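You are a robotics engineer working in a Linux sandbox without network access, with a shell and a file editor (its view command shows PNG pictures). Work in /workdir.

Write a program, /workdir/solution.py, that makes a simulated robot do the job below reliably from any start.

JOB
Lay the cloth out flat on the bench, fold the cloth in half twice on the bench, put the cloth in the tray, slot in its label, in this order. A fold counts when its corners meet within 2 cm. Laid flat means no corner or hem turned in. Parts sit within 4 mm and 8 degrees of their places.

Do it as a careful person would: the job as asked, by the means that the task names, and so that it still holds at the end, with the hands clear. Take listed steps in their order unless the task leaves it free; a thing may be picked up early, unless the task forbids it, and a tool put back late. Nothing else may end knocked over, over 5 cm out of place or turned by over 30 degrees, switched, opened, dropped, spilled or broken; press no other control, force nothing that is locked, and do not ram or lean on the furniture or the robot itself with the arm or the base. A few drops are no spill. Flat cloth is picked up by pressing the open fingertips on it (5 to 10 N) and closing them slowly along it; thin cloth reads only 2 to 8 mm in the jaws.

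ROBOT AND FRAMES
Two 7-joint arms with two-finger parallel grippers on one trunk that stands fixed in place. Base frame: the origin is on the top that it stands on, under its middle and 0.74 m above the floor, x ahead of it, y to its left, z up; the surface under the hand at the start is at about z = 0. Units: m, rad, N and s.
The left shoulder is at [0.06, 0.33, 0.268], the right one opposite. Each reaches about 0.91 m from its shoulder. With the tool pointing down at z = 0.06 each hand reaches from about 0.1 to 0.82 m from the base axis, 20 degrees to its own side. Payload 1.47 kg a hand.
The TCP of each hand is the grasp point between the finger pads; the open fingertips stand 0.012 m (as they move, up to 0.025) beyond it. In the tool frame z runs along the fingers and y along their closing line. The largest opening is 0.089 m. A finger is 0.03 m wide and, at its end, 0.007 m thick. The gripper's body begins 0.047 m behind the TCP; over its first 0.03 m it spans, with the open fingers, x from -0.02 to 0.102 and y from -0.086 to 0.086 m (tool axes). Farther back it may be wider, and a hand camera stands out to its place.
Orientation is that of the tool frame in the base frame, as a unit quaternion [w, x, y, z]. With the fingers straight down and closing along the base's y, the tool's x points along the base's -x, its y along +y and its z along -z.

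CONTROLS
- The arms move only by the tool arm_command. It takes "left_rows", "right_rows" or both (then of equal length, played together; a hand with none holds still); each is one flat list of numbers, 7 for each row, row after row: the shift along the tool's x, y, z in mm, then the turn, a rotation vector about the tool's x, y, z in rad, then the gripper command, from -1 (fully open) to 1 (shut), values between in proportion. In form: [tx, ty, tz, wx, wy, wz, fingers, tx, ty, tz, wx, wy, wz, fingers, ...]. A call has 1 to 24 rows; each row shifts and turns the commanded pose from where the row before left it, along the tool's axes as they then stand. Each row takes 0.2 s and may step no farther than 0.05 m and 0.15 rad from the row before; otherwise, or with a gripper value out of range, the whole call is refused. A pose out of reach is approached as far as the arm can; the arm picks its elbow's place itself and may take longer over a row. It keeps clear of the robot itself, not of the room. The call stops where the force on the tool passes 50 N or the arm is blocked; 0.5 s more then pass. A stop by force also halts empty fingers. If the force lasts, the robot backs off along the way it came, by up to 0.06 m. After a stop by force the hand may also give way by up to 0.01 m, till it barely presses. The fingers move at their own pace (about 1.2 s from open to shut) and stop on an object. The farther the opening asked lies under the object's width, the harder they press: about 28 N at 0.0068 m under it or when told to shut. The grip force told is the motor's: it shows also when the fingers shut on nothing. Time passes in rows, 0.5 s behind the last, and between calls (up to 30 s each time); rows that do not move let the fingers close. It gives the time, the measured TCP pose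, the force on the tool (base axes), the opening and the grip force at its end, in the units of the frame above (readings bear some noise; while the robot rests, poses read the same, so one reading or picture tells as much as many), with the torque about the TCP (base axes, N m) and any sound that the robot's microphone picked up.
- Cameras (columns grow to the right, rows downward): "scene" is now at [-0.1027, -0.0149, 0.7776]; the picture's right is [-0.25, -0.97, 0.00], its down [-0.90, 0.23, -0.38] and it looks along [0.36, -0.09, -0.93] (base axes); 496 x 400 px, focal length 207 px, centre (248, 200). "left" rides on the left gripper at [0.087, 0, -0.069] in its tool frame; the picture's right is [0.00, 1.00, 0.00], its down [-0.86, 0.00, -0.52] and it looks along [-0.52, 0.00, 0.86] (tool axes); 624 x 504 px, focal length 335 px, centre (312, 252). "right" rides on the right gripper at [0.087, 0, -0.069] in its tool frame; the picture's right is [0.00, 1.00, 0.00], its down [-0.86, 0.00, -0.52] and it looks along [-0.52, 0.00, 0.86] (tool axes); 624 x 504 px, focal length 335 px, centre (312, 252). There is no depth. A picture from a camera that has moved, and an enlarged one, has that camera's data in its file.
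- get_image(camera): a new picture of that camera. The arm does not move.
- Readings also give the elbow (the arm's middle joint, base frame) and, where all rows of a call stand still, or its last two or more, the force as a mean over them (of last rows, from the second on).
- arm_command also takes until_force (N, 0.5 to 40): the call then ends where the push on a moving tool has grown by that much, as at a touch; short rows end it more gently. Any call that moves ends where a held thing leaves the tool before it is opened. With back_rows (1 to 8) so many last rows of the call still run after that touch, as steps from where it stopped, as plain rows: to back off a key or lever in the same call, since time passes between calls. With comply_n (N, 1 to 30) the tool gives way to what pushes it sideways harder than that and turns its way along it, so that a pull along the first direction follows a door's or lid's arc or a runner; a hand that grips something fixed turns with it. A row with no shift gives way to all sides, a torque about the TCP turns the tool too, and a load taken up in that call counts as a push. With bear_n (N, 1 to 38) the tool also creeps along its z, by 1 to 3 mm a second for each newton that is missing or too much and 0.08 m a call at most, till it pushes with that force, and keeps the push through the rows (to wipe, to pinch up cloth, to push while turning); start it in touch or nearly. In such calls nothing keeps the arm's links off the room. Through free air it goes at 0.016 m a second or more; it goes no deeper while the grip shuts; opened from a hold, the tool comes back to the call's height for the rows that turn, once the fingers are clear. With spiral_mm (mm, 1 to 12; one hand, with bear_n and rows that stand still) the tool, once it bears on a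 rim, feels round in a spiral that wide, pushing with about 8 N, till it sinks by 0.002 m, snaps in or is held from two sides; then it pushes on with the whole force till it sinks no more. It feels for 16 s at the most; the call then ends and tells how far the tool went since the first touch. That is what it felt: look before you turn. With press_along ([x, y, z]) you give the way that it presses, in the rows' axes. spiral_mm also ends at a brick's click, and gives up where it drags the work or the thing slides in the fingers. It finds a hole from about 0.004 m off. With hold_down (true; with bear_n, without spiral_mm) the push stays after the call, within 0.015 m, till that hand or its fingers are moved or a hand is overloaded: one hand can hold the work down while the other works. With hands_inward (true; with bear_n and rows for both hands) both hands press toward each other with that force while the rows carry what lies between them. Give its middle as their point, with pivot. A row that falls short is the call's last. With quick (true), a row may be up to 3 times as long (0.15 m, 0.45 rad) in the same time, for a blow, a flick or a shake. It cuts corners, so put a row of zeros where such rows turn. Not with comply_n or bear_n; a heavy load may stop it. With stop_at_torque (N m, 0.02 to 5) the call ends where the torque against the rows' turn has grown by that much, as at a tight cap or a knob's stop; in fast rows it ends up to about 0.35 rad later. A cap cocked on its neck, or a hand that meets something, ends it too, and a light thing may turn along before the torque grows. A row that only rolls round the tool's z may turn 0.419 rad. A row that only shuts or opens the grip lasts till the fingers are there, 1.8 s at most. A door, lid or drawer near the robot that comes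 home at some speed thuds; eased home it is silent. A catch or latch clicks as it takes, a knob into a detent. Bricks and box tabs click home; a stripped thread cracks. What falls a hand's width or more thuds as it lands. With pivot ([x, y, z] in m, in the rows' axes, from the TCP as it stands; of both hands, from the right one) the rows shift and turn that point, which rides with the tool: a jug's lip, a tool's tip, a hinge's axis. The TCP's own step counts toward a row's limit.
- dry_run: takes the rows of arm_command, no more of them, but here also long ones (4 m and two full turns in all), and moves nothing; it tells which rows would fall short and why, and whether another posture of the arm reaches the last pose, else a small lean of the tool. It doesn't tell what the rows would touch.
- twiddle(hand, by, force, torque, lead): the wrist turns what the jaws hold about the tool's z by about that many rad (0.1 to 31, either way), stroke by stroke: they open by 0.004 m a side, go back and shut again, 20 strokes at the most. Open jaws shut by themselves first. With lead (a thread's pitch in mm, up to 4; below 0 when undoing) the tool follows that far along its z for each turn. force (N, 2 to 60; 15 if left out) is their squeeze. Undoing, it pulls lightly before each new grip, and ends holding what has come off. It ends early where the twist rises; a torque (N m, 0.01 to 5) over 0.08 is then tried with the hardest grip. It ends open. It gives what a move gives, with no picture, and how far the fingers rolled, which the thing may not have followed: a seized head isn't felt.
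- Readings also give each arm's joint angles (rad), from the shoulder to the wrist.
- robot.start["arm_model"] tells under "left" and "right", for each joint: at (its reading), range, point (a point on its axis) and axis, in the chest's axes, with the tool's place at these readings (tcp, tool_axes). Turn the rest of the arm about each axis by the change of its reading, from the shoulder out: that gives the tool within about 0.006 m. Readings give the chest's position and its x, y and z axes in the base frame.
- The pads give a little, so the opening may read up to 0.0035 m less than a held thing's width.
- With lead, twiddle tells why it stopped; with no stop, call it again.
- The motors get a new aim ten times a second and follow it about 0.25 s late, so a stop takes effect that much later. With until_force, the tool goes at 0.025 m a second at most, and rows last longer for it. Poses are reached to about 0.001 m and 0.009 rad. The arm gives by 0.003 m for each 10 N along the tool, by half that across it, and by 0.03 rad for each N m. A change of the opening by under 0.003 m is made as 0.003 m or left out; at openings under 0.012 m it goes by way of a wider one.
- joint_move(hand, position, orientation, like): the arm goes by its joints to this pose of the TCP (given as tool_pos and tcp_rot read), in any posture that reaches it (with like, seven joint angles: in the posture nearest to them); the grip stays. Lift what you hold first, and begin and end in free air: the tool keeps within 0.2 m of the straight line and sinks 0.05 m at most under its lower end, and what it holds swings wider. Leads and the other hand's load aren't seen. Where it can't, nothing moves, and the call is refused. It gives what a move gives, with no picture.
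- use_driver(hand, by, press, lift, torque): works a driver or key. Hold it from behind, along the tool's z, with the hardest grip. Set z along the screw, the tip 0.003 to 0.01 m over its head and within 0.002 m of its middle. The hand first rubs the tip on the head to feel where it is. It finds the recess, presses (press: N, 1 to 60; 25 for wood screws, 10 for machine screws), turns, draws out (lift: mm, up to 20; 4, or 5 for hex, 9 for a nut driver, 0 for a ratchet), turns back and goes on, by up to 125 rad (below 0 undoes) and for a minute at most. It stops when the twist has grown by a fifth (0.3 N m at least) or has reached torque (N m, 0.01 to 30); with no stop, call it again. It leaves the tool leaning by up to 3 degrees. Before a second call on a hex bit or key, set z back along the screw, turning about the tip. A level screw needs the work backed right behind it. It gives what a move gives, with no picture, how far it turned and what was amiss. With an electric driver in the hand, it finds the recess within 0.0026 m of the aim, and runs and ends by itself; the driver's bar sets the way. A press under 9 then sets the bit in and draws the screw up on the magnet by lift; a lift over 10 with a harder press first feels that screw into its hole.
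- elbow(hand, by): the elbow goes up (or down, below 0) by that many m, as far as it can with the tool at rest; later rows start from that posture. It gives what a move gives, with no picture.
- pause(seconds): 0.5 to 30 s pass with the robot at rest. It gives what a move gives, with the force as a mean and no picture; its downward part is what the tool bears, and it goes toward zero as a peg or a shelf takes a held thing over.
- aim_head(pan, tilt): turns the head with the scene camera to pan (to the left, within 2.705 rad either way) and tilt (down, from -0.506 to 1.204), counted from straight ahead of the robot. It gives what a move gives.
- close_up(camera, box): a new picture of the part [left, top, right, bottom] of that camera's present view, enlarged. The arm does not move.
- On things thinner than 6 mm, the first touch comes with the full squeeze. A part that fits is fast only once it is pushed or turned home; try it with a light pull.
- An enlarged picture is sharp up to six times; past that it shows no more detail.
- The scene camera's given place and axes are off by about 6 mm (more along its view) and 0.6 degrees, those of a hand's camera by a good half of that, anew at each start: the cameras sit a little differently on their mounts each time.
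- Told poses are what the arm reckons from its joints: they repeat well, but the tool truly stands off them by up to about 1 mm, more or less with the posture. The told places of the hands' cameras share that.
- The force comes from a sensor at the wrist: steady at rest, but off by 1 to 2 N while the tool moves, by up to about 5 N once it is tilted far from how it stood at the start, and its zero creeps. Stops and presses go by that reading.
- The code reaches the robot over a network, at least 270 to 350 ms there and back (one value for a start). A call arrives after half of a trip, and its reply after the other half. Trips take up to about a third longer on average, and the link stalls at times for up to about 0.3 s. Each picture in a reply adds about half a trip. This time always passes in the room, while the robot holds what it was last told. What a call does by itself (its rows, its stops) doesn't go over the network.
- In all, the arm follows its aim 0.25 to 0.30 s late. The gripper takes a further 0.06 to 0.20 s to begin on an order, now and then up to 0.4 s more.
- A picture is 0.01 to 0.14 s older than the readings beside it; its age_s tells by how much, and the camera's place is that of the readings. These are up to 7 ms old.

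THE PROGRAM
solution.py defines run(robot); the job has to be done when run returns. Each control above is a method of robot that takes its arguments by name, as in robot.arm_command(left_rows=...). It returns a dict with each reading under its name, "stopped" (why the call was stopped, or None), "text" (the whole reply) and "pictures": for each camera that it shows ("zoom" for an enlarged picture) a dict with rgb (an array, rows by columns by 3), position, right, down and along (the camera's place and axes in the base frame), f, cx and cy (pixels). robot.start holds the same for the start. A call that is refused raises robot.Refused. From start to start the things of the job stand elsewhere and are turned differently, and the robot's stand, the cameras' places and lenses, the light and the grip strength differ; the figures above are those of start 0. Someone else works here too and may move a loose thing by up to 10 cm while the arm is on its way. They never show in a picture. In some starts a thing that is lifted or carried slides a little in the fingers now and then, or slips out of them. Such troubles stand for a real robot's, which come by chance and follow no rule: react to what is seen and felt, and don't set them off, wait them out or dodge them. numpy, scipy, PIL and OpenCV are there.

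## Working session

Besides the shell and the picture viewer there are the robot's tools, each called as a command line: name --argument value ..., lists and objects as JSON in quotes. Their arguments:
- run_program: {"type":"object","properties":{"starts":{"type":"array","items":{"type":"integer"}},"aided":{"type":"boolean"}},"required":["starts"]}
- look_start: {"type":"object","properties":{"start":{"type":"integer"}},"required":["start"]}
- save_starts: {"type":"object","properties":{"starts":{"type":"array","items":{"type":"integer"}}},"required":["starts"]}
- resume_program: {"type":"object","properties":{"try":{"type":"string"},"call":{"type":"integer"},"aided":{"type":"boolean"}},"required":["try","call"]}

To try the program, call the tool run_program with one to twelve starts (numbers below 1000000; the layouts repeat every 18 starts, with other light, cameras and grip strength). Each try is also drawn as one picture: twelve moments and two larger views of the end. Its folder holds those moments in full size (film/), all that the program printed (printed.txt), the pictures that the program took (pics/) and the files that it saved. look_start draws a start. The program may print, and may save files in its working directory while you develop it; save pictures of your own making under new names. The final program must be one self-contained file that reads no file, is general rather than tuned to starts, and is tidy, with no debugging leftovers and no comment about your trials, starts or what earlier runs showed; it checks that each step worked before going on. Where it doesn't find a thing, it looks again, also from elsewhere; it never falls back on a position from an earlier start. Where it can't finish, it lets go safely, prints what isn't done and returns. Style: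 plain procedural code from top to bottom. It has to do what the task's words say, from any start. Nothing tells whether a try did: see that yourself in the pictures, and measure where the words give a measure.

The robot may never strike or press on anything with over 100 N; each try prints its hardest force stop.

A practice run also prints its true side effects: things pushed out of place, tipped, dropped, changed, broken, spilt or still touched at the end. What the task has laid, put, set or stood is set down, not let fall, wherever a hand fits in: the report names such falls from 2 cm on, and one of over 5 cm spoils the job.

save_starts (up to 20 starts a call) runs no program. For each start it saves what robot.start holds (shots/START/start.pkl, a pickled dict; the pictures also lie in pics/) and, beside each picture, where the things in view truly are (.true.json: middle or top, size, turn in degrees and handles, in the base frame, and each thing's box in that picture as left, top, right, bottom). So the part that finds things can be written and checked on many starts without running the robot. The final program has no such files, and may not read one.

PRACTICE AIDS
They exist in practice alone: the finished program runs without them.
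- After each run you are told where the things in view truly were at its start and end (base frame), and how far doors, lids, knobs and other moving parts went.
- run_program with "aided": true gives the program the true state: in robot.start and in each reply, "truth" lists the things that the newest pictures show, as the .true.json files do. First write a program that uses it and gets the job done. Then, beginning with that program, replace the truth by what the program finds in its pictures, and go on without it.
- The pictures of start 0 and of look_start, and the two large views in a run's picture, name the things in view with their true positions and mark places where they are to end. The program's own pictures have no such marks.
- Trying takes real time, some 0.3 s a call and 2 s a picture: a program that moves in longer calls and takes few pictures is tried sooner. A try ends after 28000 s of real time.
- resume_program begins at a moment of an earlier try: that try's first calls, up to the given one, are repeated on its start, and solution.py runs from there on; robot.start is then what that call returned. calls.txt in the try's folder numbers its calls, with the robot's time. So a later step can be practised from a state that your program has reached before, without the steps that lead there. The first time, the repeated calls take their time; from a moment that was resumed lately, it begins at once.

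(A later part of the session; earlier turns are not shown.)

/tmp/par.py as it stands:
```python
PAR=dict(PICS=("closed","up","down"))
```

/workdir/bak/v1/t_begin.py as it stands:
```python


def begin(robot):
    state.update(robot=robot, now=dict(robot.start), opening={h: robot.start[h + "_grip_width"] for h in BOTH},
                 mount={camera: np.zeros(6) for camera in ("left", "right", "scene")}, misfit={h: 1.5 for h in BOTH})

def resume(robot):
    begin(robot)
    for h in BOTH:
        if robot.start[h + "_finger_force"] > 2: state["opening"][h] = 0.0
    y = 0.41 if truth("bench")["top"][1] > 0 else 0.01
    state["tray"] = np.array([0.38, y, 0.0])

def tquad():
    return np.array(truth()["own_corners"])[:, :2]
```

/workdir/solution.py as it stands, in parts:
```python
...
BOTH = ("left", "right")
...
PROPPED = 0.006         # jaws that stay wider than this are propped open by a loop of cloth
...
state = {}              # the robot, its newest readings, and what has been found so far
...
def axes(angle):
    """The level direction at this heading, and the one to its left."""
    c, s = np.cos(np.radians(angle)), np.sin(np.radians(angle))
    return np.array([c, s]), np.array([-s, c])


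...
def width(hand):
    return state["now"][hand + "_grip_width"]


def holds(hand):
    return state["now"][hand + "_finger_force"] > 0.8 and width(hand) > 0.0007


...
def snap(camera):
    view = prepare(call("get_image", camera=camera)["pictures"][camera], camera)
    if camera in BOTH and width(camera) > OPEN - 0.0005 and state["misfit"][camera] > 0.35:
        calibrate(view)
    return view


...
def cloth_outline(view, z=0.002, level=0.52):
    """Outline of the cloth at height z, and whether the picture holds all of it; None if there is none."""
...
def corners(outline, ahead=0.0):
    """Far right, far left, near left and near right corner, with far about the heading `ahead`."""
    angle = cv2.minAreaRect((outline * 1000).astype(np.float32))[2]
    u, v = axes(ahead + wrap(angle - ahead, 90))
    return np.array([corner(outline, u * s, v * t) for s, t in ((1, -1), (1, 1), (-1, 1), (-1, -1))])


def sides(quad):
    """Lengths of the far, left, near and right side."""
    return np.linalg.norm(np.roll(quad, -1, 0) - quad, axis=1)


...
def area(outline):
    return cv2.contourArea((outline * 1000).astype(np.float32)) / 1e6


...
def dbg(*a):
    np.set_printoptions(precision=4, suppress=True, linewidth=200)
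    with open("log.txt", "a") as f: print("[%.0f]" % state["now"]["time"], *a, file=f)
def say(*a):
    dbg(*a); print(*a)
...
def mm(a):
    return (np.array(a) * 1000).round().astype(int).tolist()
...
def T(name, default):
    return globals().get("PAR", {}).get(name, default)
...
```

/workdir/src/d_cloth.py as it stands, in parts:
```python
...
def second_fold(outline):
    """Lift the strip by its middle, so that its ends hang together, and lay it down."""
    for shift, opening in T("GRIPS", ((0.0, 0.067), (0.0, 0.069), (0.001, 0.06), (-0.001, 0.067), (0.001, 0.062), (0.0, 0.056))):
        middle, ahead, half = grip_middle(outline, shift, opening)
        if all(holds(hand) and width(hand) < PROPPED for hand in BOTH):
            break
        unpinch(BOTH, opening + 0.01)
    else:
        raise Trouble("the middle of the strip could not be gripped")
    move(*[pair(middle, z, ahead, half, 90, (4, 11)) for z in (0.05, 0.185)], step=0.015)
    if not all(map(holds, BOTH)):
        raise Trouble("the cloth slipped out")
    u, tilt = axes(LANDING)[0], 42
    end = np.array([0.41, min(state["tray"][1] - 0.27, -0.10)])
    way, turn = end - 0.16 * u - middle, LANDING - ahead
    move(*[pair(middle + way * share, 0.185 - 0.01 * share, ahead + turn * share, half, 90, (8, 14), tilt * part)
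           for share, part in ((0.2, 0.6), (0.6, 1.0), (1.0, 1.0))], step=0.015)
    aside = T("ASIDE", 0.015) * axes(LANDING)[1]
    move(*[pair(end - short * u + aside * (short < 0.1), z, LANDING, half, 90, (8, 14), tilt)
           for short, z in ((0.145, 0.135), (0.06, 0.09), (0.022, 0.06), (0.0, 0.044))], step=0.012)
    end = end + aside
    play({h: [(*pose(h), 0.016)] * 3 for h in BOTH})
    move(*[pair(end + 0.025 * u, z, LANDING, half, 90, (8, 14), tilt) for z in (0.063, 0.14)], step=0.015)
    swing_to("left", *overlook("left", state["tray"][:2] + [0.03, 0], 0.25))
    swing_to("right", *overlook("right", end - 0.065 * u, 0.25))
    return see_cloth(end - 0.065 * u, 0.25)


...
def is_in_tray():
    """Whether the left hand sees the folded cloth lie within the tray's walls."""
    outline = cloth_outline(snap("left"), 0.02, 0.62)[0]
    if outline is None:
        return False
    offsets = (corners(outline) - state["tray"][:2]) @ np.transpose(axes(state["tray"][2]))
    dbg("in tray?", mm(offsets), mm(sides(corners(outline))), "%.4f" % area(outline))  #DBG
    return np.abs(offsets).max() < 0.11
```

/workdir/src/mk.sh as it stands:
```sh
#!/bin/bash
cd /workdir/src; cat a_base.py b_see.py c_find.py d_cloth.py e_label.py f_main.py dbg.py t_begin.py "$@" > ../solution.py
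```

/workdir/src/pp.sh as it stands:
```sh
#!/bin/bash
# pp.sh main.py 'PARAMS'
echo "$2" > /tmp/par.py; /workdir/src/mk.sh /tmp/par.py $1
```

```bash
cd /workdir/src; cat a_base.py b_see.py c_find.py
```

```text
"""Lay a cloth flat, fold it twice, put it in the tray and slot in the tray's label."""
import cv2
import numpy as np
from scipy import ndimage
from scipy.optimize import least_squares
from scipy.spatial import ConvexHull
from scipy.spatial.transform import Rotation

STEPS = ["lay the cloth flat", "fold it once", "fold it twice", "put it in the tray", "slot in the label"]
BOTH = ("left", "right")
SIDE = {"left": 1.0, "right": -1.0}
OPEN = 0.089            # widest opening of the jaws
CLOTH = 0.28            # length of the cloth's sides
CARD = 0.08             # length of the label's top edge
CARD_TOP = 0.061        # height of that edge while the label is in its stand
BORDER = (0.0377, 0.0118)   # half the length and height inside the border that is printed on the label's head
FOOT = 0.0375           # from the middle of the label's head to the end of its foot
RIM = 0.039             # height of the tray's walls
HOLDER = {"back": 0.0648, "end": 0.0598, "floor": 0.039}    # heights of the parts of the label's slot
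ROOM = 1.05             # nothing of the job lies farther than this from the robot
TIPS = 0.026            # height of the TCP over the surface that the fingertips touch
CORNER = np.array([-0.0144, 0.0, 0.0143])   # the fingertips' back corners in the tool frame, at the label's width
LEAN = 28               # lean of the hand at which these corners are its lowest points
PROPPED = 0.006         # jaws that stay wider than this are propped open by a loop of cloth
LANDING = 65            # heading along which the cloth is laid down after its second fold

# The hand's camera, and edges of the open finger (two ends in mm, points on it), in the tool frame.
CAMERA_PLACE = np.array([0.0866, 0.0, -0.0691])
CAMERA_AXES = np.array([[0.0, 1.0, 0.0], [-0.8559, 0.0, -0.5171], [-0.5171, 0.0, 0.8559]]).T
FINGER_EDGES = (((15, 46.6, 9.9), (15, 50.6, 9.9), 5), ((15, 51.6, 8), (15, 51.6, -4), 12),
                ((9, 44.4, 10.5), (-8, 44.4, 10.5), 14), ((-15, 44.4, 4.5), (-15, 44.4, -17.5), 18))

# Shapes as boxes (along, across, heights): the tray with its label holder, and the label's stand.
TRAY = (((-0.112, 0.112), (-0.112, 0.112), (0.009, 0.039)), ((-0.112, -0.1045), (-0.037, 0.037), (0.039, 0.063)))
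STAND = (((-0.010, 0.010), (-0.037, 0.037), (0.009, 0.023)),)

state = {}              # the robot, its newest readings, and what has been found so far


class Trouble(Exception):
    """A step has failed in a way that the step itself cannot mend."""


# ---------------------------------------------------------------- geometry

def unit(v):
    return np.asarray(v, float) / np.linalg.norm(v)


def heading(v):
    return float(np.degrees(np.arctan2(v[1], v[0])))


def axes(angle):
    """The level direction at this heading, and the one to its left."""
    c, s = np.cos(np.radians(angle)), np.sin(np.radians(angle))
    return np.array([c, s]), np.array([-s, c])


def wrap(angle, period=360.0):
    return (angle + period / 2) % period - period / 2


def at(point, z):
    return np.array([point[0], point[1], z], float)


def down(side, lean=0.0, roll=0.0):
    """Fingers down, camera towards heading `side`, wrist leaning `lean` degrees towards the camera."""
    turn = Rotation.from_euler("ZYX", [side, lean, roll], degrees=True).as_matrix()
    return turn @ np.diag([1.0, -1.0, -1.0])


# ---------------------------------------------------------------- the arms

def call(control, **args):
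    reply = getattr(state["robot"], control)(**args)
    state["now"].update(reply)
    return reply


def pose(hand):
    w, x, y, z = state["now"][hand + "_tcp_rot"]
    return np.array(state["now"][hand + "_tool_pos"], float), Rotation.from_quat([x, y, z, w]).as_matrix()


def width(hand):
    return state["now"][hand + "_grip_width"]


def holds(hand):
    return state["now"][hand + "_finger_force"] > 0.8 and width(hand) > 0.0007


def play(paths, **options):
    """Run lists of (place, turn, opening), one for each hand. Gives why it stopped, or None."""
    rows = {}
    for hand, path in paths.items():
        place, turn = pose(hand)
        rows[hand] = []
        for p, r, opening in path:
            rows[hand].append([*(turn.T @ (p - place) * 1000), *Rotation.from_matrix(turn.T @ r).as_rotvec(),
                               np.clip(1 - 2 * opening / OPEN, -1, 1)])
            place, turn = p, r
        state["opening"][hand] = path[-1][2]
    for first in range(0, len(rows[hand]), 24):
        args = {h + "_rows": np.ravel(rows[h][first:first + 24]).tolist() for h in rows}
        stopped = call("arm_command", **args, **options)["stopped"]
        if stopped and "until_force" not in options: dbg("STOP", stopped)  #DBG
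        if stopped:
            return stopped
    return None


def route(stops, step, swing=0.13):
    """Straight lines through stops, each a dict of hand: (place, turn) or (place, turn, opening)."""
    last = {hand: (*pose(hand), state["opening"][hand]) for hand in stops[0]}
    paths = {hand: [] for hand in last}
    for stop in stops:
        spin = {h: Rotation.from_matrix(last[h][1].T @ stop[h][1]).as_rotvec() for h in last}
        count = int(max(max(np.linalg.norm(stop[h][0] - last[h][0]) / step, np.linalg.norm(spin[h]) / swing)
                        for h in last)) + 1
        for hand, (place, turn, opening) in last.items():
            goal = (*stop[hand], opening)[:3]
            for share in np.arange(1, count + 1) / count:
                paths[hand].append((place + (goal[0] - place) * share,
                                    turn @ Rotation.from_rotvec(spin[hand] * share).as_matrix(), goal[2]))
            last[hand] = goal
    return paths


def move(*stops, step=0.04):
    """Move through the stops; it is trouble if a hand is stopped or falls far short."""
    paths = route(stops, step)
    stopped = play(paths)
    for _ in range(3):
        if stopped and "left the tool" in stopped and all(holds(hand) or state["opening"][hand] > 0 for hand in paths):
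            rows = [dict(zip(paths, goals)) for goals in zip(*paths.values())]
            passed = np.argmin([sum(np.linalg.norm(row[h][0] - pose(h)[0]) for h in row) for row in rows])
            stopped = play(route(rows[passed:], step))
    for hand, goal in stops[-1].items():
        if np.linalg.norm(pose(hand)[0] - goal[0]) > 0.008: dbg("short", hand, goal[0], pose(hand)[0] - goal[0])  #DBG
        if stopped or np.linalg.norm(pose(hand)[0] - goal[0]) > 0.025:
            raise Trouble("the %s hand did not get there (%s)" % (hand, stopped or "out of reach"))


def rise(hands, z, step=0.03):
    move({h: (at(pose(h)[0], max(z, pose(h)[0][2])), pose(h)[1]) for h in hands}, step=step)


def set_jaws(hands, opening):
    play({h: [(*pose(h), opening)] for h in hands})


def open_wide(hand):
    if width(hand) < OPEN - 0.001:
        set_jaws([hand], OPEN)


def shoulder(hand):
    start = state["robot"].start
    return np.add(start["arm_model"][hand]["point"][0], start["chest position"])


def posture(hand, place, turn):
    """Joint angles for a pose with the elbow straight up, and how far they miss it."""
    start = state["robot"].start
    arm = start["arm_model"][hand]

    def miss(angles):
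        spin, shift = np.eye(3), np.array(start["chest position"], float)
        for axis, point, change in zip(arm["axis"], np.array(arm["point"]), angles - arm["at"]):
            joint = Rotation.from_rotvec(unit(axis) * change).as_matrix()
            spin, shift = spin @ joint, shift + spin @ (point - joint @ point)
        error = Rotation.from_matrix(np.array(arm["tool_axes"]) @ spin.T @ turn).as_rotvec()
        return np.r_[spin @ arm["tcp"] + shift - place, 0.1 * error, 0.005 * angles[2]]

    way, sense = heading(place - shoulder(hand)), np.sign(arm["axis"][0][2])
    guess = [sense * np.radians(way), 0.2, 0, 1.8, 0, 1.0, -sense * np.radians(wrap(heading(turn[:, 0]) - way))]
    fit = least_squares(miss, guess)
    return fit.x, np.abs(fit.fun[:6]).max()


def swing_to(hand, place, turn):
    """Go by the joints, through free air, and arrive with the elbow straight up."""
    x, y, z, w = Rotation.from_matrix(turn).as_quat().tolist()
    reply = call("joint_move", hand=hand, position=np.asarray(place, float).tolist(), orientation=[w, x, y, z],
                 like=posture(hand, place, turn)[0].tolist())
    if reply["stopped"]:
        raise Trouble("the %s arm was stopped (%s)" % (hand, reply["stopped"]))


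def touch(hand, floor):
    """Lower a hand till it meets something; it is trouble if it meets nothing."""
    place, turn = pose(hand)
    if not play(route([{hand: (at(place, floor + TIPS - 0.012), turn)}], 0.003), until_force=3):
        raise Trouble("the %s hand felt nothing under it" % hand)


def twist(hand):
    """Torque about the fingers' breadth, which tells how unevenly the two fingertips bear."""
    return np.dot(state["now"][hand + "_moment"], pose(hand)[1][:, 0])


def bear_evenly(free, opening, force, tries):
    """Press, and rock the hands till all fingertips bear alike. `free` is each hand's twist in free air."""
    rock = dict.fromkeys(free, 0.0)
    for _ in range(tries):
        play({h: [(pose(h)[0], pose(h)[1] @ Rotation.from_rotvec([rock[h], 0, 0]).as_matrix(), opening)] * 3
              for h in free}, bear_n=force)
        uneven = {hand: (twist(hand) - free[hand]) / (force * opening / 2) for hand in free}
        dbg("uneven", np.round(list(uneven.values()), 2))  #DBG
        rock = {hand: 0.009 * np.clip(share, -1, 1) * (abs(share) > 0.25) for hand, share in uneven.items()}
        if max(map(abs, uneven.values())) < 0.35:
            break


def drag(hand, stops, step=0.018):
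    """Press on the cloth and slide it through stops of (point, degrees turned in all)."""
    place, turn = pose(hand)
    paths = route([{hand: (place, turn)}] * 3 + [
        {hand: (at(point, place[2]), Rotation.from_euler("z", angle, degrees=True).as_matrix() @ turn)}
        for point, angle in stops], step, 0.1)
    if play(paths, bear_n=4):
        raise Trouble("the %s hand was stopped as it slid the cloth" % hand)


# ---------------------------------------------------------------- pictures

def prepare(picture, camera):
    """A picture with its colours as floats and its camera's axes as the columns of a matrix."""
    return {"camera": camera, "rgb": np.asarray(picture["rgb"], np.float32), "f": picture["f"],
            "centre": np.array([picture["cx"], picture["cy"]], float), "eye": np.array(picture["position"], float),
            "frame": np.array([picture["right"], picture["down"], picture["along"]], float).T}


def snap(camera):
    view = prepare(call("get_image", camera=camera)["pictures"][camera], camera)
    if camera in BOTH and width(camera) > OPEN - 0.0005 and state["misfit"][camera] > 0.35:
        calibrate(view)
    return view


def mounted(view):
    """Place and axes of a view's camera, with what is known of its mount's error."""
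    error = state["mount"][view["camera"]]
    return view["eye"] + view["frame"] @ error[:3], view["frame"] @ Rotation.from_rotvec(error[3:]).as_matrix()


def project(view, points):
    eye, frame = mounted(view)
    local = (np.asarray(points, float) - eye) @ frame
    return view["centre"] + view["f"] * local[..., :2] / np.maximum(local[..., 2:], 1e-3)


def on_plane(view, pixels, z):
    eye, frame = mounted(view)
    slope = (np.asarray(pixels, float) - view["centre"]) / view["f"]
    ray = slope @ frame[:, :2].T + frame[:, 2]
    return (eye + ray * (z - eye[2]) / np.minimum(ray[..., 2:], -1e-3))[..., :2]


def sample(image, pixels):
    return ndimage.map_coordinates(image, [pixels[..., 1], pixels[..., 0]], order=1, mode="nearest")


def calibrate(view):
    """Find how a hand's camera truly sits on its mount, from the outline of the open fingers."""
    hand = view["camera"]
    grey = cv2.GaussianBlur(cv2.resize(view["rgb"][..., 0], None, fx=3, fy=3, interpolation=cv2.INTER_CUBIC), (0, 0), 1.5)
    window, white = np.ones((19, 19), np.uint8), np.percentile(grey, 80)
    light, dark = cv2.dilate(grey, window), cv2.erode(grey, window)
    finger = np.where((light > 0.4 * white) & (dark < 0.3 * white), grey < (light + dark) / 2, grey < 0.3 * white)
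    inside, outside = (cv2.distanceTransform(m.astype(np.uint8), cv2.DIST_L2, 0) for m in (finger, ~finger))
    distance = cv2.GaussianBlur(np.where(finger, 0.5 - inside, outside - 0.5), (0, 0), 0.8)
    edges = np.concatenate([np.linspace(*edge) for edge in FINGER_EDGES]) / 1000
    edges = np.r_[edges, edges * [1, -1, 1]]
    in_tool = dict(view, eye=CAMERA_PLACE, frame=CAMERA_AXES)
    spread, before = np.array([0.004] * 3 + [0.002, 0.003, 0.006]), state["mount"][hand]

    def miss(error):
        state["mount"][hand] = error
        return np.r_[sample(distance, 3 * project(in_tool, edges) + 1), 0.75 * error / spread]

    fit = least_squares(miss, before, x_scale=spread, loss="soft_l1")
    misfit = float(np.sqrt(np.mean(np.minimum(fit.fun[:-6] ** 2, 2.25))))
    state["mount"][hand] = fit.x if misfit < state["misfit"][hand] else before
    state["misfit"][hand] = min(misfit, state["misfit"][hand])
    dbg("calibrate", hand, (fit.x * 1000).round(1), "%.2f" % misfit)  #DBG


def tint(view, other):
    """How much redder each pixel is than the pale bench: log of red over green (1) or over blue (2)."""
    colour = cv2.GaussianBlur(view["rgb"], (0, 0), 0.7) + 4
    ratio = np.log(colour[..., 0] / colour[..., other])
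    return ratio - np.median(ratio[colour[..., 1] >= np.percentile(colour[..., 1], 75)])


def rims(mask):
    return [rim[:, 0] for rim in cv2.findContours(mask.astype(np.uint8), cv2.RETR_EXTERNAL, cv2.CHAIN_APPROX_NONE)[0]]


def is_whole(view, rim):
    return rim.min() > 2 and (rim.max(0) < np.array(view["rgb"].shape[1::-1]) - 3).all()


def cloth_outline(view, z=0.002, level=0.52):
    """Outline of the cloth at height z, and whether the picture holds all of it; None if there is none."""
    red = tint(view, 1)
    pixels = np.dstack(np.indices(red.shape)[::-1])
    red[np.linalg.norm(on_plane(view, pixels, z), axis=2) > ROOM] = 0
    count, labels = cv2.connectedComponents((red > level).astype(np.uint8))
    votes = np.bincount(labels[red > 0.68], minlength=count)
    if votes.max() < 40 or area(on_plane(view, rims(labels == votes.argmax())[0], z)) < 0.004:
        return None, False
    rim = np.concatenate(rims((votes > 0.2 * votes.max())[labels]))
    return on_plane(view, rim, z), is_whole(view, rim)


def corner(outline, u, v):
    """The corner of an outline that points along u + v."""
    a, b = outline @ u, outline @ v
    tip = np.argmax(a + b)
    near = np.hypot(a - a[tip], b - b[tip]) < 0.018
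    return a[near].max() * u + b[near].max() * v


def corners(outline, ahead=0.0):
    """Far right, far left, near left and near right corner, with far about the heading `ahead`."""
    angle = cv2.minAreaRect((outline * 1000).astype(np.float32))[2]
    u, v = axes(ahead + wrap(angle - ahead, 90))
    return np.array([corner(outline, u * s, v * t) for s, t in ((1, -1), (1, 1), (-1, 1), (-1, -1))])


def sides(quad):
    """Lengths of the far, left, near and right side."""
    return np.linalg.norm(np.roll(quad, -1, 0) - quad, axis=1)


def centre(outline):
    return (outline.min(0) + outline.max(0)) / 2


def area(outline):
    return cv2.contourArea((outline * 1000).astype(np.float32)) / 1e6


def off_outline(view, rim, boxes, spot):
    """Distance in pixels of each point of a rim from the outline of boxes that stand at (x, y, heading)."""
    u, v = axes(spot[2])
    gaps = []
    for along, across, heights in boxes:
        tips = project(view, [at(spot[:2] + a * u + b * v, z) for a in along for b in across for z in heights])
        planes = ConvexHull(tips).equations
        gaps.append((rim @ planes[:, :2].T + planes[:, 2]).max(1))
    return np.min(gaps, 0) + 0.5


def find_wooden(view, boxes, turns, near=(0.4, 0.0), within=0.7):
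    """Where a wooden thing of this shape stands in a view, as (x, y, heading); None if it is not seen."""
    along, across, heights = boxes[0]
    size, best = np.sort([np.ptp(along), np.ptp(across)]), (0.55, None)
    bridge = np.ones((2 * int(0.005 * view["f"] / view["eye"][2]) + 1,) * 2, np.uint8)
    brown = tint(view, 2)
    masks = [cv2.morphologyEx((brown > level).astype(np.uint8), cv2.MORPH_CLOSE, bridge) for level in (0.18, 0.25, 0.35, 0.45)]
    for rim in [rim for mask in masks for rim in rims(mask)]:
        middle, extent, angle = cv2.minAreaRect((on_plane(view, rim, heights[1]) * 1000).astype(np.float32))
        middle, unlike = np.divide(middle, 1000), np.abs(np.sort(extent) / 1000 - 1.1 * size) > 0.12 * size + 0.008
        if unlike.any() or not is_whole(view, rim) or np.linalg.norm(middle - near) > within:
            continue
        for quarter in range(turns):
            guess = [*middle, angle + 90 * quarter]
            fit = least_squares(lambda spot: off_outline(view, rim, boxes, spot), guess, loss="cauchy",
                                x_scale=[0.001, 0.001, 1.0])
            score = np.mean(np.abs(fit.fun) < 1.2 + 0.0006 * view["f"] / view["eye"][2])
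            if score > best[0]:
                best = score, fit.x
    dbg("find", view["camera"], len(boxes), "%.2f" % best[0], best[1])  #DBG
    return best[1]


def find_card(view, near):
    """The bright top edge of the card in its stand, as (x, y, heading); None if it is not seen."""
    stand = find_wooden(view, STAND, 2, near, 0.15)
    if stand is None:
        return None
    u, v = axes(stand[2])
    across, along = np.arange(-0.008, 0.008, 0.0003), np.arange(-0.055, 0.055, 0.0003)
    light = sample(view["rgb"][..., 2], project(view, [[at(stand[:2] + a * u + b * v, CARD_TOP) for b in along] for a in across]))
    row = light.mean(1).argmax()
    line = light[max(row - 5, 0):row + 6].max(0)
    dim, bright = np.percentile(line, [10, 70])
    ends = along[line >= (dim + bright) / 2][[0, -1]]
    dbg("card edge %.1f %.2f" % (np.ptp(ends) * 1000, bright / dim))  #DBG
    if abs(np.ptp(ends) - CARD) > 0.005 or bright < 1.3 * dim:
        return None
    return np.r_[stand[:2] + across[row] * u + ends.mean() * v, wrap(stand[2], 180)]


def ink(view, dimmest, brownest):
    """How much darker each pixel is than the paper close about it; zero on what is too dim or too brown for paper."""
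    size = 2 * int(0.002 * view["f"] / view["eye"][2]) + 3
    colour = cv2.GaussianBlur(view["rgb"], (0, 0), size / 12)
    paper = cv2.morphologyEx(colour, cv2.MORPH_CLOSE, np.ones((size, size), np.uint8)) + 4
    red, green, blue = paper.transpose(2, 0, 1)
    return (1 - (colour[..., 1] + 4) / green) * (green > 0.7 * red) * (green > dimmest) * (blue > brownest * red)


def print_sized(view, rim):
    """Whether a rim has about the size of the border that is printed on the label."""
    short, long = np.sort(cv2.minAreaRect((on_plane(view, rim, 0.02) * 1000).astype(np.float32))[1])
    return 60 < long < 110 and 6 < short < 45


def off_border(view, rim, spot):
    """Distance in mm of a rim from the inside of the label's printed border, at (x, y, z, heading, pitch, roll)."""
    eye, frame = mounted(view)
    turn = Rotation.from_euler("ZXY", spot[3:], degrees=True).as_matrix()
    rays, source = np.c_[(rim - view["centre"]) / view["f"], np.ones(len(rim))] @ frame.T @ turn, (eye - spot[:3]) @ turn
    beyond = np.abs(source - rays * source[2] / rays[:, 2:])[:, :2] - BORDER + 0.002
    return 1000 * (np.linalg.norm(np.maximum(beyond, 0), axis=1) + np.minimum(beyond.max(1), 0) - 0.002)


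def foot_shows(view, head, turn):
    """How well the edges in a picture fit a foot below the label's head."""
    def contrast(inner, outer):
        pixels = project(view, head + np.array([np.linspace(*inner, 15), np.linspace(*outer, 15)]) / 1000 @ turn.T[:2])
        return np.mean([np.median(np.abs(np.diff(np.log(sample(view["rgb"][..., k], pixels) + 4), axis=0))) for k in range(3)])

    return np.median([contrast(((-28, -36), (28, -36)), ((-28, -39), (28, -39)))] + [
        contrast(((30.5 * s, -19), (30.5 * s, -34)), ((33.5 * s, -19), (33.5 * s, -34))) for s in (1, -1)]) - contrast(
        ((-28, -14.2), (28, -14.2)), ((-28, -17), (28, -17)))


def read_label(view):
    """The middle of the label's head and its axes (along, up, out), from an enlarged picture; or None."""
    best = 0.3, None
    for level in (0.15, 0.25):
        found, nesting = cv2.findContours((ink(view, 15, 0.0) > level).astype(np.uint8), cv2.RETR_CCOMP, cv2.CHAIN_APPROX_NONE)
        for rim in [r[::3, 0] for k, r in enumerate(found) if nesting[0, k, 3] >= 0 and print_sized(view, r[:, 0])]:
            middle, extent, angle = cv2.minAreaRect((on_plane(view, rim, 0.02) * 1000).astype(np.float32))
            for pitch in (-60, -20, 20, 60):
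                guess = [*np.divide(middle, 1000), 0.02, angle + 90 * (extent[0] < extent[1]), pitch, 0.0]
                fit = least_squares(lambda spot: off_border(view, rim, spot), guess, loss="cauchy", f_scale=0.3,
                                    x_scale=[0.001] * 3 + [1.0] * 3)
                if np.abs(fit.fun).mean() < best[0] and -0.01 < fit.x[2] < 0.1:
                    best = np.abs(fit.fun).mean(), fit.x
    if best[1] is None:
        return None
    head, turn = best[1][:3], Rotation.from_euler("ZXY", best[1][3:], degrees=True).as_matrix()
    dbg("label %.2f" % best[0], mm(head), best[1][3:].round(), np.round([foot_shows(view, head, turn * [s, s, 1]) for s in (1, -1)], 2))  #DBG
    return head, max((turn, turn * [-1, -1, 1]), key=lambda way: foot_shows(view, head, way))


def find_label(hand, expected=None):
    """Look closely where the label is expected, then where the view looks like print. Gives its head and axes, or None."""
    view = snap(hand)
    density, box = cv2.GaussianBlur(np.clip(ink(view, 35, 0.5), 0.05, 0.25), (0, 0), 11)[:400], np.array([220, 180])
    if expected is not None:
        cv2.circle(density, project(view, expected).astype(int).tolist(), 1, 1.0, -1)
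    for _ in range(3):
        peak = cv2.minMaxLoc(density)[3]
        start = np.clip(peak - box // 2, 0, view["rgb"].shape[1::-1] - box - 1)
        zoom = call("close_up", camera=hand, box=[*start.tolist(), *(start + box).tolist()])["pictures"]["zoom"]
        label = read_label(prepare(zoom, hand))
        if label is not None:
            return label
        cv2.circle(density, peak, 45, 0.0, -1)
    return None


def overlook(hand, point, z, side=0.0):
    """A pose at height z, within easy reach, from which the hand's camera has this point in free view."""
    base = shoulder(hand)[:2]
    out = point[:2] + axes(side)[0] * (0.42 * z - 0.058) - base
    return at(base + unit(out) * np.clip(np.linalg.norm(out), 0.33, 0.62), z), down(side)


# ---------------------------------------------------------------- finding things

def park_left():
    """The left hand waits over the tray, out of the right hand's way."""
    move({"left": (*overlook("left", state["tray"][:2] + [0.03, 0], 0.25), OPEN)})


def park_right():
    """The right hand waits beside the free bench, out of the left hand's way."""
    swing_to("right", *overlook("right", work_place() - [0.0, 0.22], 0.28))


def note_tray(view):
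    """Take the tray's place from a view that shows it; once known, the side of its holder is kept."""
    tray = find_wooden(view, TRAY, 4)
    if tray is not None:
        known = state.get("tray", tray)[2]
        state["tray"] = np.r_[tray[:2], wrap(known + wrap(tray[2] - known, 90))]
    return tray is not None


def find_tray(guesses):
    """Look down on the tray from the left hand, over each guess in turn and then over the places around."""
    around = [guesses[0] + shift for shift in ([0.0, 0.1], [0.0, -0.1], [-0.1, 0.0], [0.1, 0.0])]
    for point in guesses + around:
        swing_to("left", *overlook("left", point + [0.03, 0], 0.25))
        open_wide("left")
        if note_tray(snap("left")):
            return
    raise Trouble("the tray was not found")


def see_cloth(guess, z=0.33):
    """The whole outline of the cloth, seen from the right hand, which looks around if it has to."""
    others = [guess + shift for shift in ([0, -0.2], [0.15, 0], [-0.15, -0.3], [0, 0.2])]
    for _ in range(8):
        move({"right": (*overlook("right", guess, z), OPEN)})
        outline, whole = cloth_outline(snap("right"))
        if outline is None:
            guess, z = others.pop(0) if others else guess, 0.33
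        elif whole and np.linalg.norm(centre(outline) - guess) < 0.06:
            dbg("seen", mm(corners(outline)), mm(sides(corners(outline))), "%.4f" % area(outline))  #DBG
            return outline
        else:
            guess, z = centre(outline), z if whole else min(z + 0.05, 0.38)
    raise Trouble("the cloth was not found")


def look_round():
    """Find the tray and the cloth, beginning with what the first pictures show. Gives the cloth's outline."""
    views = {camera: prepare(picture, camera) for camera, picture in state["robot"].start["pictures"].items()}
    tray = find_wooden(views["scene"], TRAY, 4)
    find_tray(([] if tray is None else [tray[:2]]) + [pose("left")[0][:2]])
    seen = [cloth_outline(views[camera])[0] for camera in ("scene", "right")]
    guess = centre(np.concatenate([outline for outline in seen if outline is not None] or [[pose("right")[0][:2]]]))
    swing_to("right", *overlook("right", guess, 0.33))
    return see_cloth(guess)
```

```bash
cd /workdir/src; cat e_label.py; cat t_begin.py; cat t_s3.py; ls /workdir; ls /workdir/tries 2>/dev/null | tail -5
```

```text
# ---------------------------------------------------------------- the label

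def card_grip(across):
    """Jaws that close along this heading. Close by the shoulder, the wrist leans away to leave the elbow room."""
    holder = state["tray"][:2] - 0.11 * axes(state["tray"][2])[0] - shoulder("left")[:2]
    return down(wrap(across, 180) - 90, -np.sign(holder[1]) * np.clip(200 * (0.36 - np.linalg.norm(holder)), 0, 25))


def see_card():
    """The card in its stand behind the tray; None if the stand is empty. The tray is found anew as well."""
    for shift in ([0, 0], [0.01, -0.03]):
        u = axes(state["tray"][2])[0]
        near = state["tray"][:2] + 0.17 * u + shift
        swing_to("left", at(near - 0.082 * u, 0.25), down(state["tray"][2]))
        open_wide("left")
        view = snap("left")
        note_tray(view)
        card = find_card(view, near)
        if card is not None:
            return card
    return None


def draw_label(card):
    """Grip the card in its stand. Gives where the middle of its foot is in the tool's frame."""
    turn = card_grip(card[2])
    grip = at(card, CARD_TOP + 0.002) - 0.018 * at(turn[:2, 2], 0)
    dbg("card", mm(card[:2]), "%.1f" % card[2], "tray", mm(state["tray"][:2]), "%.1f" % wrap(state["tray"][2]))  #DBG
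    move({"left": (at(grip, 0.12), turn, 0.03)})
    move({"left": (grip, turn)}, step=0.015)
    set_jaws(["left"], 0.0)
    if not holds("left"):
        raise Trouble("the label was not gripped")
    dcard("gripped")  #DBG
    return pose("left")[1].T @ (at(card, 0.009) - pose("left")[0])


def seat():
    """Where the label's head is once it stands in the tray's holder."""
    return at(state["tray"][:2] - 0.1086 * axes(state["tray"][2])[0], HOLDER["floor"] + FOOT)


def see_label():
    """Look for the label in the holder and over the tray, then all around it. Gives its head and axes."""
    for shift in ([-0.02, 0], [0.19, -0.03], [0, -0.27], [0.17, 0.08], [0.15, -0.2], [-0.13, 0], [0, 0.16], [-0.1, -0.25]):
        swing_to("left", *overlook("left", state["tray"][:2] + shift, 0.22))
        open_wide("left")
        label = find_label("left", seat() if shift == [-0.02, 0] else None)
        if label is not None:
            dlabel(label)  #DBG
            return label
    raise KeyError("label not found")  #DBG
    raise Trouble("the label was not found")


def lies_flat(card):
    return card[2, 2] > 0.965


def edge_grip(head, card):
    """Pose for taking a card by its head's short edges. A flat card is caught only by the corners of leaning fingertips."""
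    along = unit(at(card[:, 0], card[2, 0] * (abs(card[2, 0]) > 0.07)))
    up = unit([0, 0, 1] - along[2] * along)
    turn = np.array([np.cross(up, along), along, -up]).T
    if not lies_flat(card):
        return head + 0.008 * up, turn, up
    turn = turn @ Rotation.from_euler("y", LEAN, degrees=True).as_matrix()
    return head - turn @ CORNER, turn, up


def lift_by_edges(hand, head, card):
    """Look at a lying card from close by and lift it. Gives its axes as it lay."""
    grip, turn, up = edge_grip(head, card)
    swing_to(hand, grip + 0.16 * up, turn)
    move({hand: (grip + 0.09 * up, turn, OPEN)})
    head, card = find_label(hand, head) or (head, card)
    dlabel((head, card))  #DBG
    grip, turn, up = edge_grip(head, card)
    move(*[{hand: (grip + height * up, turn)} for height in (0.09, 0.02)], step=0.02)
    free = {hand: twist(hand)}
    felt = play(route([{hand: (grip - 0.012 * up, turn)}], 0.003), until_force=3)
    dbg("edges", bool(felt), mm(pose(hand)[0] - grip))  #DBG
    if felt:
        bear_evenly(free, OPEN, 5, 4)
    for openings in ([0.086, 0.086, 0.083, 0.083], [0.08] * 3, [0.077] * 3, [0.077] * 2):
        play({hand: [(*pose(hand), opening) for opening in openings]}, **({"bear_n": 4} if felt else {}))
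    dbg("closed", (1000 * pose(hand)[0]).round(1), "w %.1f" % (1000 * width(hand)), state["now"][hand + "_finger_force"], state["now"][hand + "_wrist_force"])  #DBG
    rise([hand], 0.14, 0.008)
    if not holds(hand):
        raise Trouble("the label was not gripped")
    return card


def pass_label():
    """The left hand takes the card from the right one by its faces. Gives where its foot is in the left tool's frame."""
    head, right, left = at(work_place() + [0.02, 0.1], 0.16), down(90, -30 - LEAN), down(0, 0, -60)
    move({"right": (head - right @ CORNER, right)}, step=0.02)
    if not holds("right"):
        raise Trouble("the label slipped out")
    swing_to("left", head - 0.1 * left[:, 2], left)
    set_jaws(["left"], 0.022)
    move({"left": (head - 0.016 * left[:, 2], left)}, step=0.01)
    set_jaws(["left"], 0.0)
    if not holds("left"):
        raise Trouble("the label was not handed over")
    set_jaws(["right"], OPEN)
    move({"right": (head - 0.09 * right[:, 2], right)}, step=0.015)
    dcard("passed")  #DBG
    park_right()
    swing_to("left", at(state["tray"][:2] - [0.11, 0.02], 0.2), card_grip(state["tray"][2]))
    return np.array([0.0, 0.0, 0.016 + FOOT])


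def regain_label(head, card):
    """Slot in a fallen card by way of the right hand; one that it cannot take as it lies is laid on the free bench."""
    hand = "right" if np.linalg.norm((head - shoulder("right"))[:2]) < 0.66 else "left"
    if hand == "right":
        swing_to("left", *overlook("left", state["tray"][:2] + [0.0, 0.32], 0.28))
    card = lift_by_edges(hand, head, card)
    if hand == "right" and lies_flat(card):
        slot_label(pass_label())
        return
    turn = down(-90 * SIDE[hand], -LEAN * lies_flat(card))
    move(*[{hand: (at(work_place() + [0.0, 0.05], z), turn)} for z in (0.14, 0.07)], step=0.02)
    touch(hand, -0.014)
    set_jaws([hand], OPEN)
    rise([hand], 0.14)
    park_right()


def feel(foot, across, along):
    """Lower the card by the tray's holder till it meets something. Gives the height of its foot there."""
    u, v = axes(state["tray"][2])
    turn, point = card_grip(state["tray"][2]), state["tray"][:2] + (across - 0.1086) * u + along * v
    here = pose("left")[0] + pose("left")[1] @ foot
    clear = 0.071 if np.linalg.norm(here[:2] - point) < 0.02 else 0.095
    rise(["left"], clear - (pose("left")[1] @ foot)[2], 0.01)
    move({"left": (at(point, clear) - turn @ foot, turn)}, step=0.02)
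    play(route([{"left": (at(point, 0.033) - turn @ foot, turn)}], 0.003), until_force=4)
    height = (pose("left")[0] + pose("left")[1] @ foot)[2]
    dcard("feel %s h %.1f" % (mm([across, along]), height * 1000))  #DBG
    if not holds("left"):
        raise Trouble("the label slipped out")
    return height


def what_is_under(foot, across, along):
    height = feel(foot, across, along)
    return next((part for part, level in HOLDER.items() if abs(height - level) < 0.0025), None)


def seat_label(foot):
    """Feel for the holder's back plate, then for its slot and the slot's ends. Gives whether the card went home."""
    across = -0.0025
    part = what_is_under(foot, across, 0.0)
    while part == "end" and across > -0.008:
        across -= 0.002
        part = what_is_under(foot, across, 0.0)
    for along in [0.0] + [0.0013 * k * side for k in range(1, 6) for side in (-1, 1)]:
        if part == "end":
            part = what_is_under(foot, across, along)
        while part == "back" and across < 0.006:
            across += 0.001
            part = what_is_under(foot, across, along)
    return part == "floor"


def slot_label(foot):
    """Carry the card to its slot. If it has slid in the fingers, find its foot anew on the tray's side wall."""
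    for _ in range(4):
        if seat_label(foot):
            set_jaws(["left"], 0.02)
            rise(["left"], 0.14, 0.015)
            return
        foot = foot + pose("left")[1].T @ [0, 0, RIM - feel(foot, 0.04, -0.108)]
    raise Trouble("the label did not go into its slot")


def is_seated(head, turn):
    """Whether a label that is seen with this head and these axes stands in the tray's holder."""
    dbg("seated?", mm(head - seat()), turn[2].round(2))  #DBG
    return np.linalg.norm(head - seat()) < 0.008 and abs(turn[2, 2]) < 0.3


def resume(robot):
    begin(robot)
    for h in BOTH:
        if robot.start[h + "_finger_force"] > 0.8: state["opening"][h] = 0.0
    y = 0.41 if truth("bench")["top"][1] > 0 else 0.01
    state["tray"] = np.array([0.38, y, 0.0])

def tquad():
    return np.array(truth()["own_corners"])[:, :2]
def side(tag, u):
    if tag in T("PICS", ()):
        v = snap("right"); p = pose("left")[0]
        dzoom("right", v, p - at(0.04 * u, 0.03), 260)
        pack(tag, u, "right")
def lead(tips, z, way, lean):
    return {"left": (at(tips + TIPS * np.sin(np.radians(lean)) * axes(way)[0], z), down(way, lean))}
def run(robot):
    resume(robot); print(PAR)
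    if T("PICS", ()): swing_to("right", np.array([0.25, -0.36, 0.12]), down(-120, 42))
    v = snap("left"); C = tquad().mean(0)
    seen = C + 0.145 * axes(LANDING)[0] - 0.065 * axes(LANDING)[1]
    move(with_jaws(lead(seen - 0.04 * axes(LANDING)[0], 0.15, LANDING, 0), OPEN))
    edge, ahead = fold_edge(see_from("left", 0.006)); u, v = axes(ahead)
    W, F, D, L = T("W", 0.04), T("F", 12), T("D", 0.013), T("L", 0)
    tips = edge - D * u + T("LAT", 0.0) * v
    move(*[with_jaws(lead(tips, z, ahead, 0), W) for z in (0.07, 0.05)], step=0.02)
    pinch(["left"], W, F, 3)
    say("scoop %.1f" % (1000 * width("left")))
    side("closed", u)
    move(lead(tips, 0.05, ahead, L / 4), step=0.012); u, v = axes(90)
    tray = state["tray"][:2] + T("LAT", 0.0) * v
    move(*[lead(tray + forth * u, z, 90, L * s) for forth, z, s in ((-0.17, 0.135, 1), (-0.03, 0.15, 1))], step=0.012); side("up", u)
    move(*[lead(tray + forth * u, z, 90, L * s) for forth, z, s in ((-0.015, 0.12, 1), (0.035, 0.08, 0.5), (0.06, 0.055, 0))], step=0.012)
    side("down", u)
    touch("left", 0.014)
    unpinch(["left"], W + T("MORE", 0.004))
    pack("in tray", u)
__pycache__
bak
dev
pics
runs
shots
solution.py
src
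start0
```

```bash
cd /workdir/src; cp -r /workdir/src /workdir/bak/src_0230 2>/dev/null
python3 - <<'E'
import re
p='d_cloth.py'; s=open(p).read()
s=s.replace('''    """Whether the left hand sees the folded cloth lie within the tray's walls."""
    outline = cloth_outline(snap("left"), 0.02, 0.62)[0]
    if outline is None:
        return False
    offsets = (corners(outline) - state["tray"][:2]) @ np.transpose(axes(state["tray"][2]))
    dbg("in tray?", mm(offsets), mm(sides(corners(outline))), "%.4f" % area(outline))  #DBG
    return np.abs(offsets).max() < 0.11''','''    """Whether the left hand sees the folded cloth lie in the tray."""
    outline = cloth_outline(snap("left"), 0.02, 0.62)[0]
    if outline is None:
        return False
    offsets = (corners(outline) - state["tray"][:2]) @ np.transpose(axes(state["tray"][2]))
    say("in tray?", mm(offsets), mm(sides(corners(outline))), "%.4f" % area(outline))  #DBG
    return np.abs(offsets.mean(0)).max() < 0.07''')
s=s.replace('''all(holds(hand) and width(hand) < PROPPED for hand in BOTH)''','''all(holds(hand) and width(hand) < T("PROPPED", PROPPED) for hand in BOTH)''')
open(p,'w').write(s)
E
./pp.sh t_none.py 'import os; SH=(0.003,0.0045)[os.urandom(1)[0]%2]; PAR=dict(F1V=0.001, PROPPED=0.0072, CTRIES=9, LTRIES=4, GRIPS=((SH,0.064),(SH,0.067),(SH,0.06),(SH,0.067),(SH,0.062),(SH,0.056)))'; python3 -c "import ast;ast.parse(open('/workdir/solution.py').read())"
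```

```text
(no output)
```

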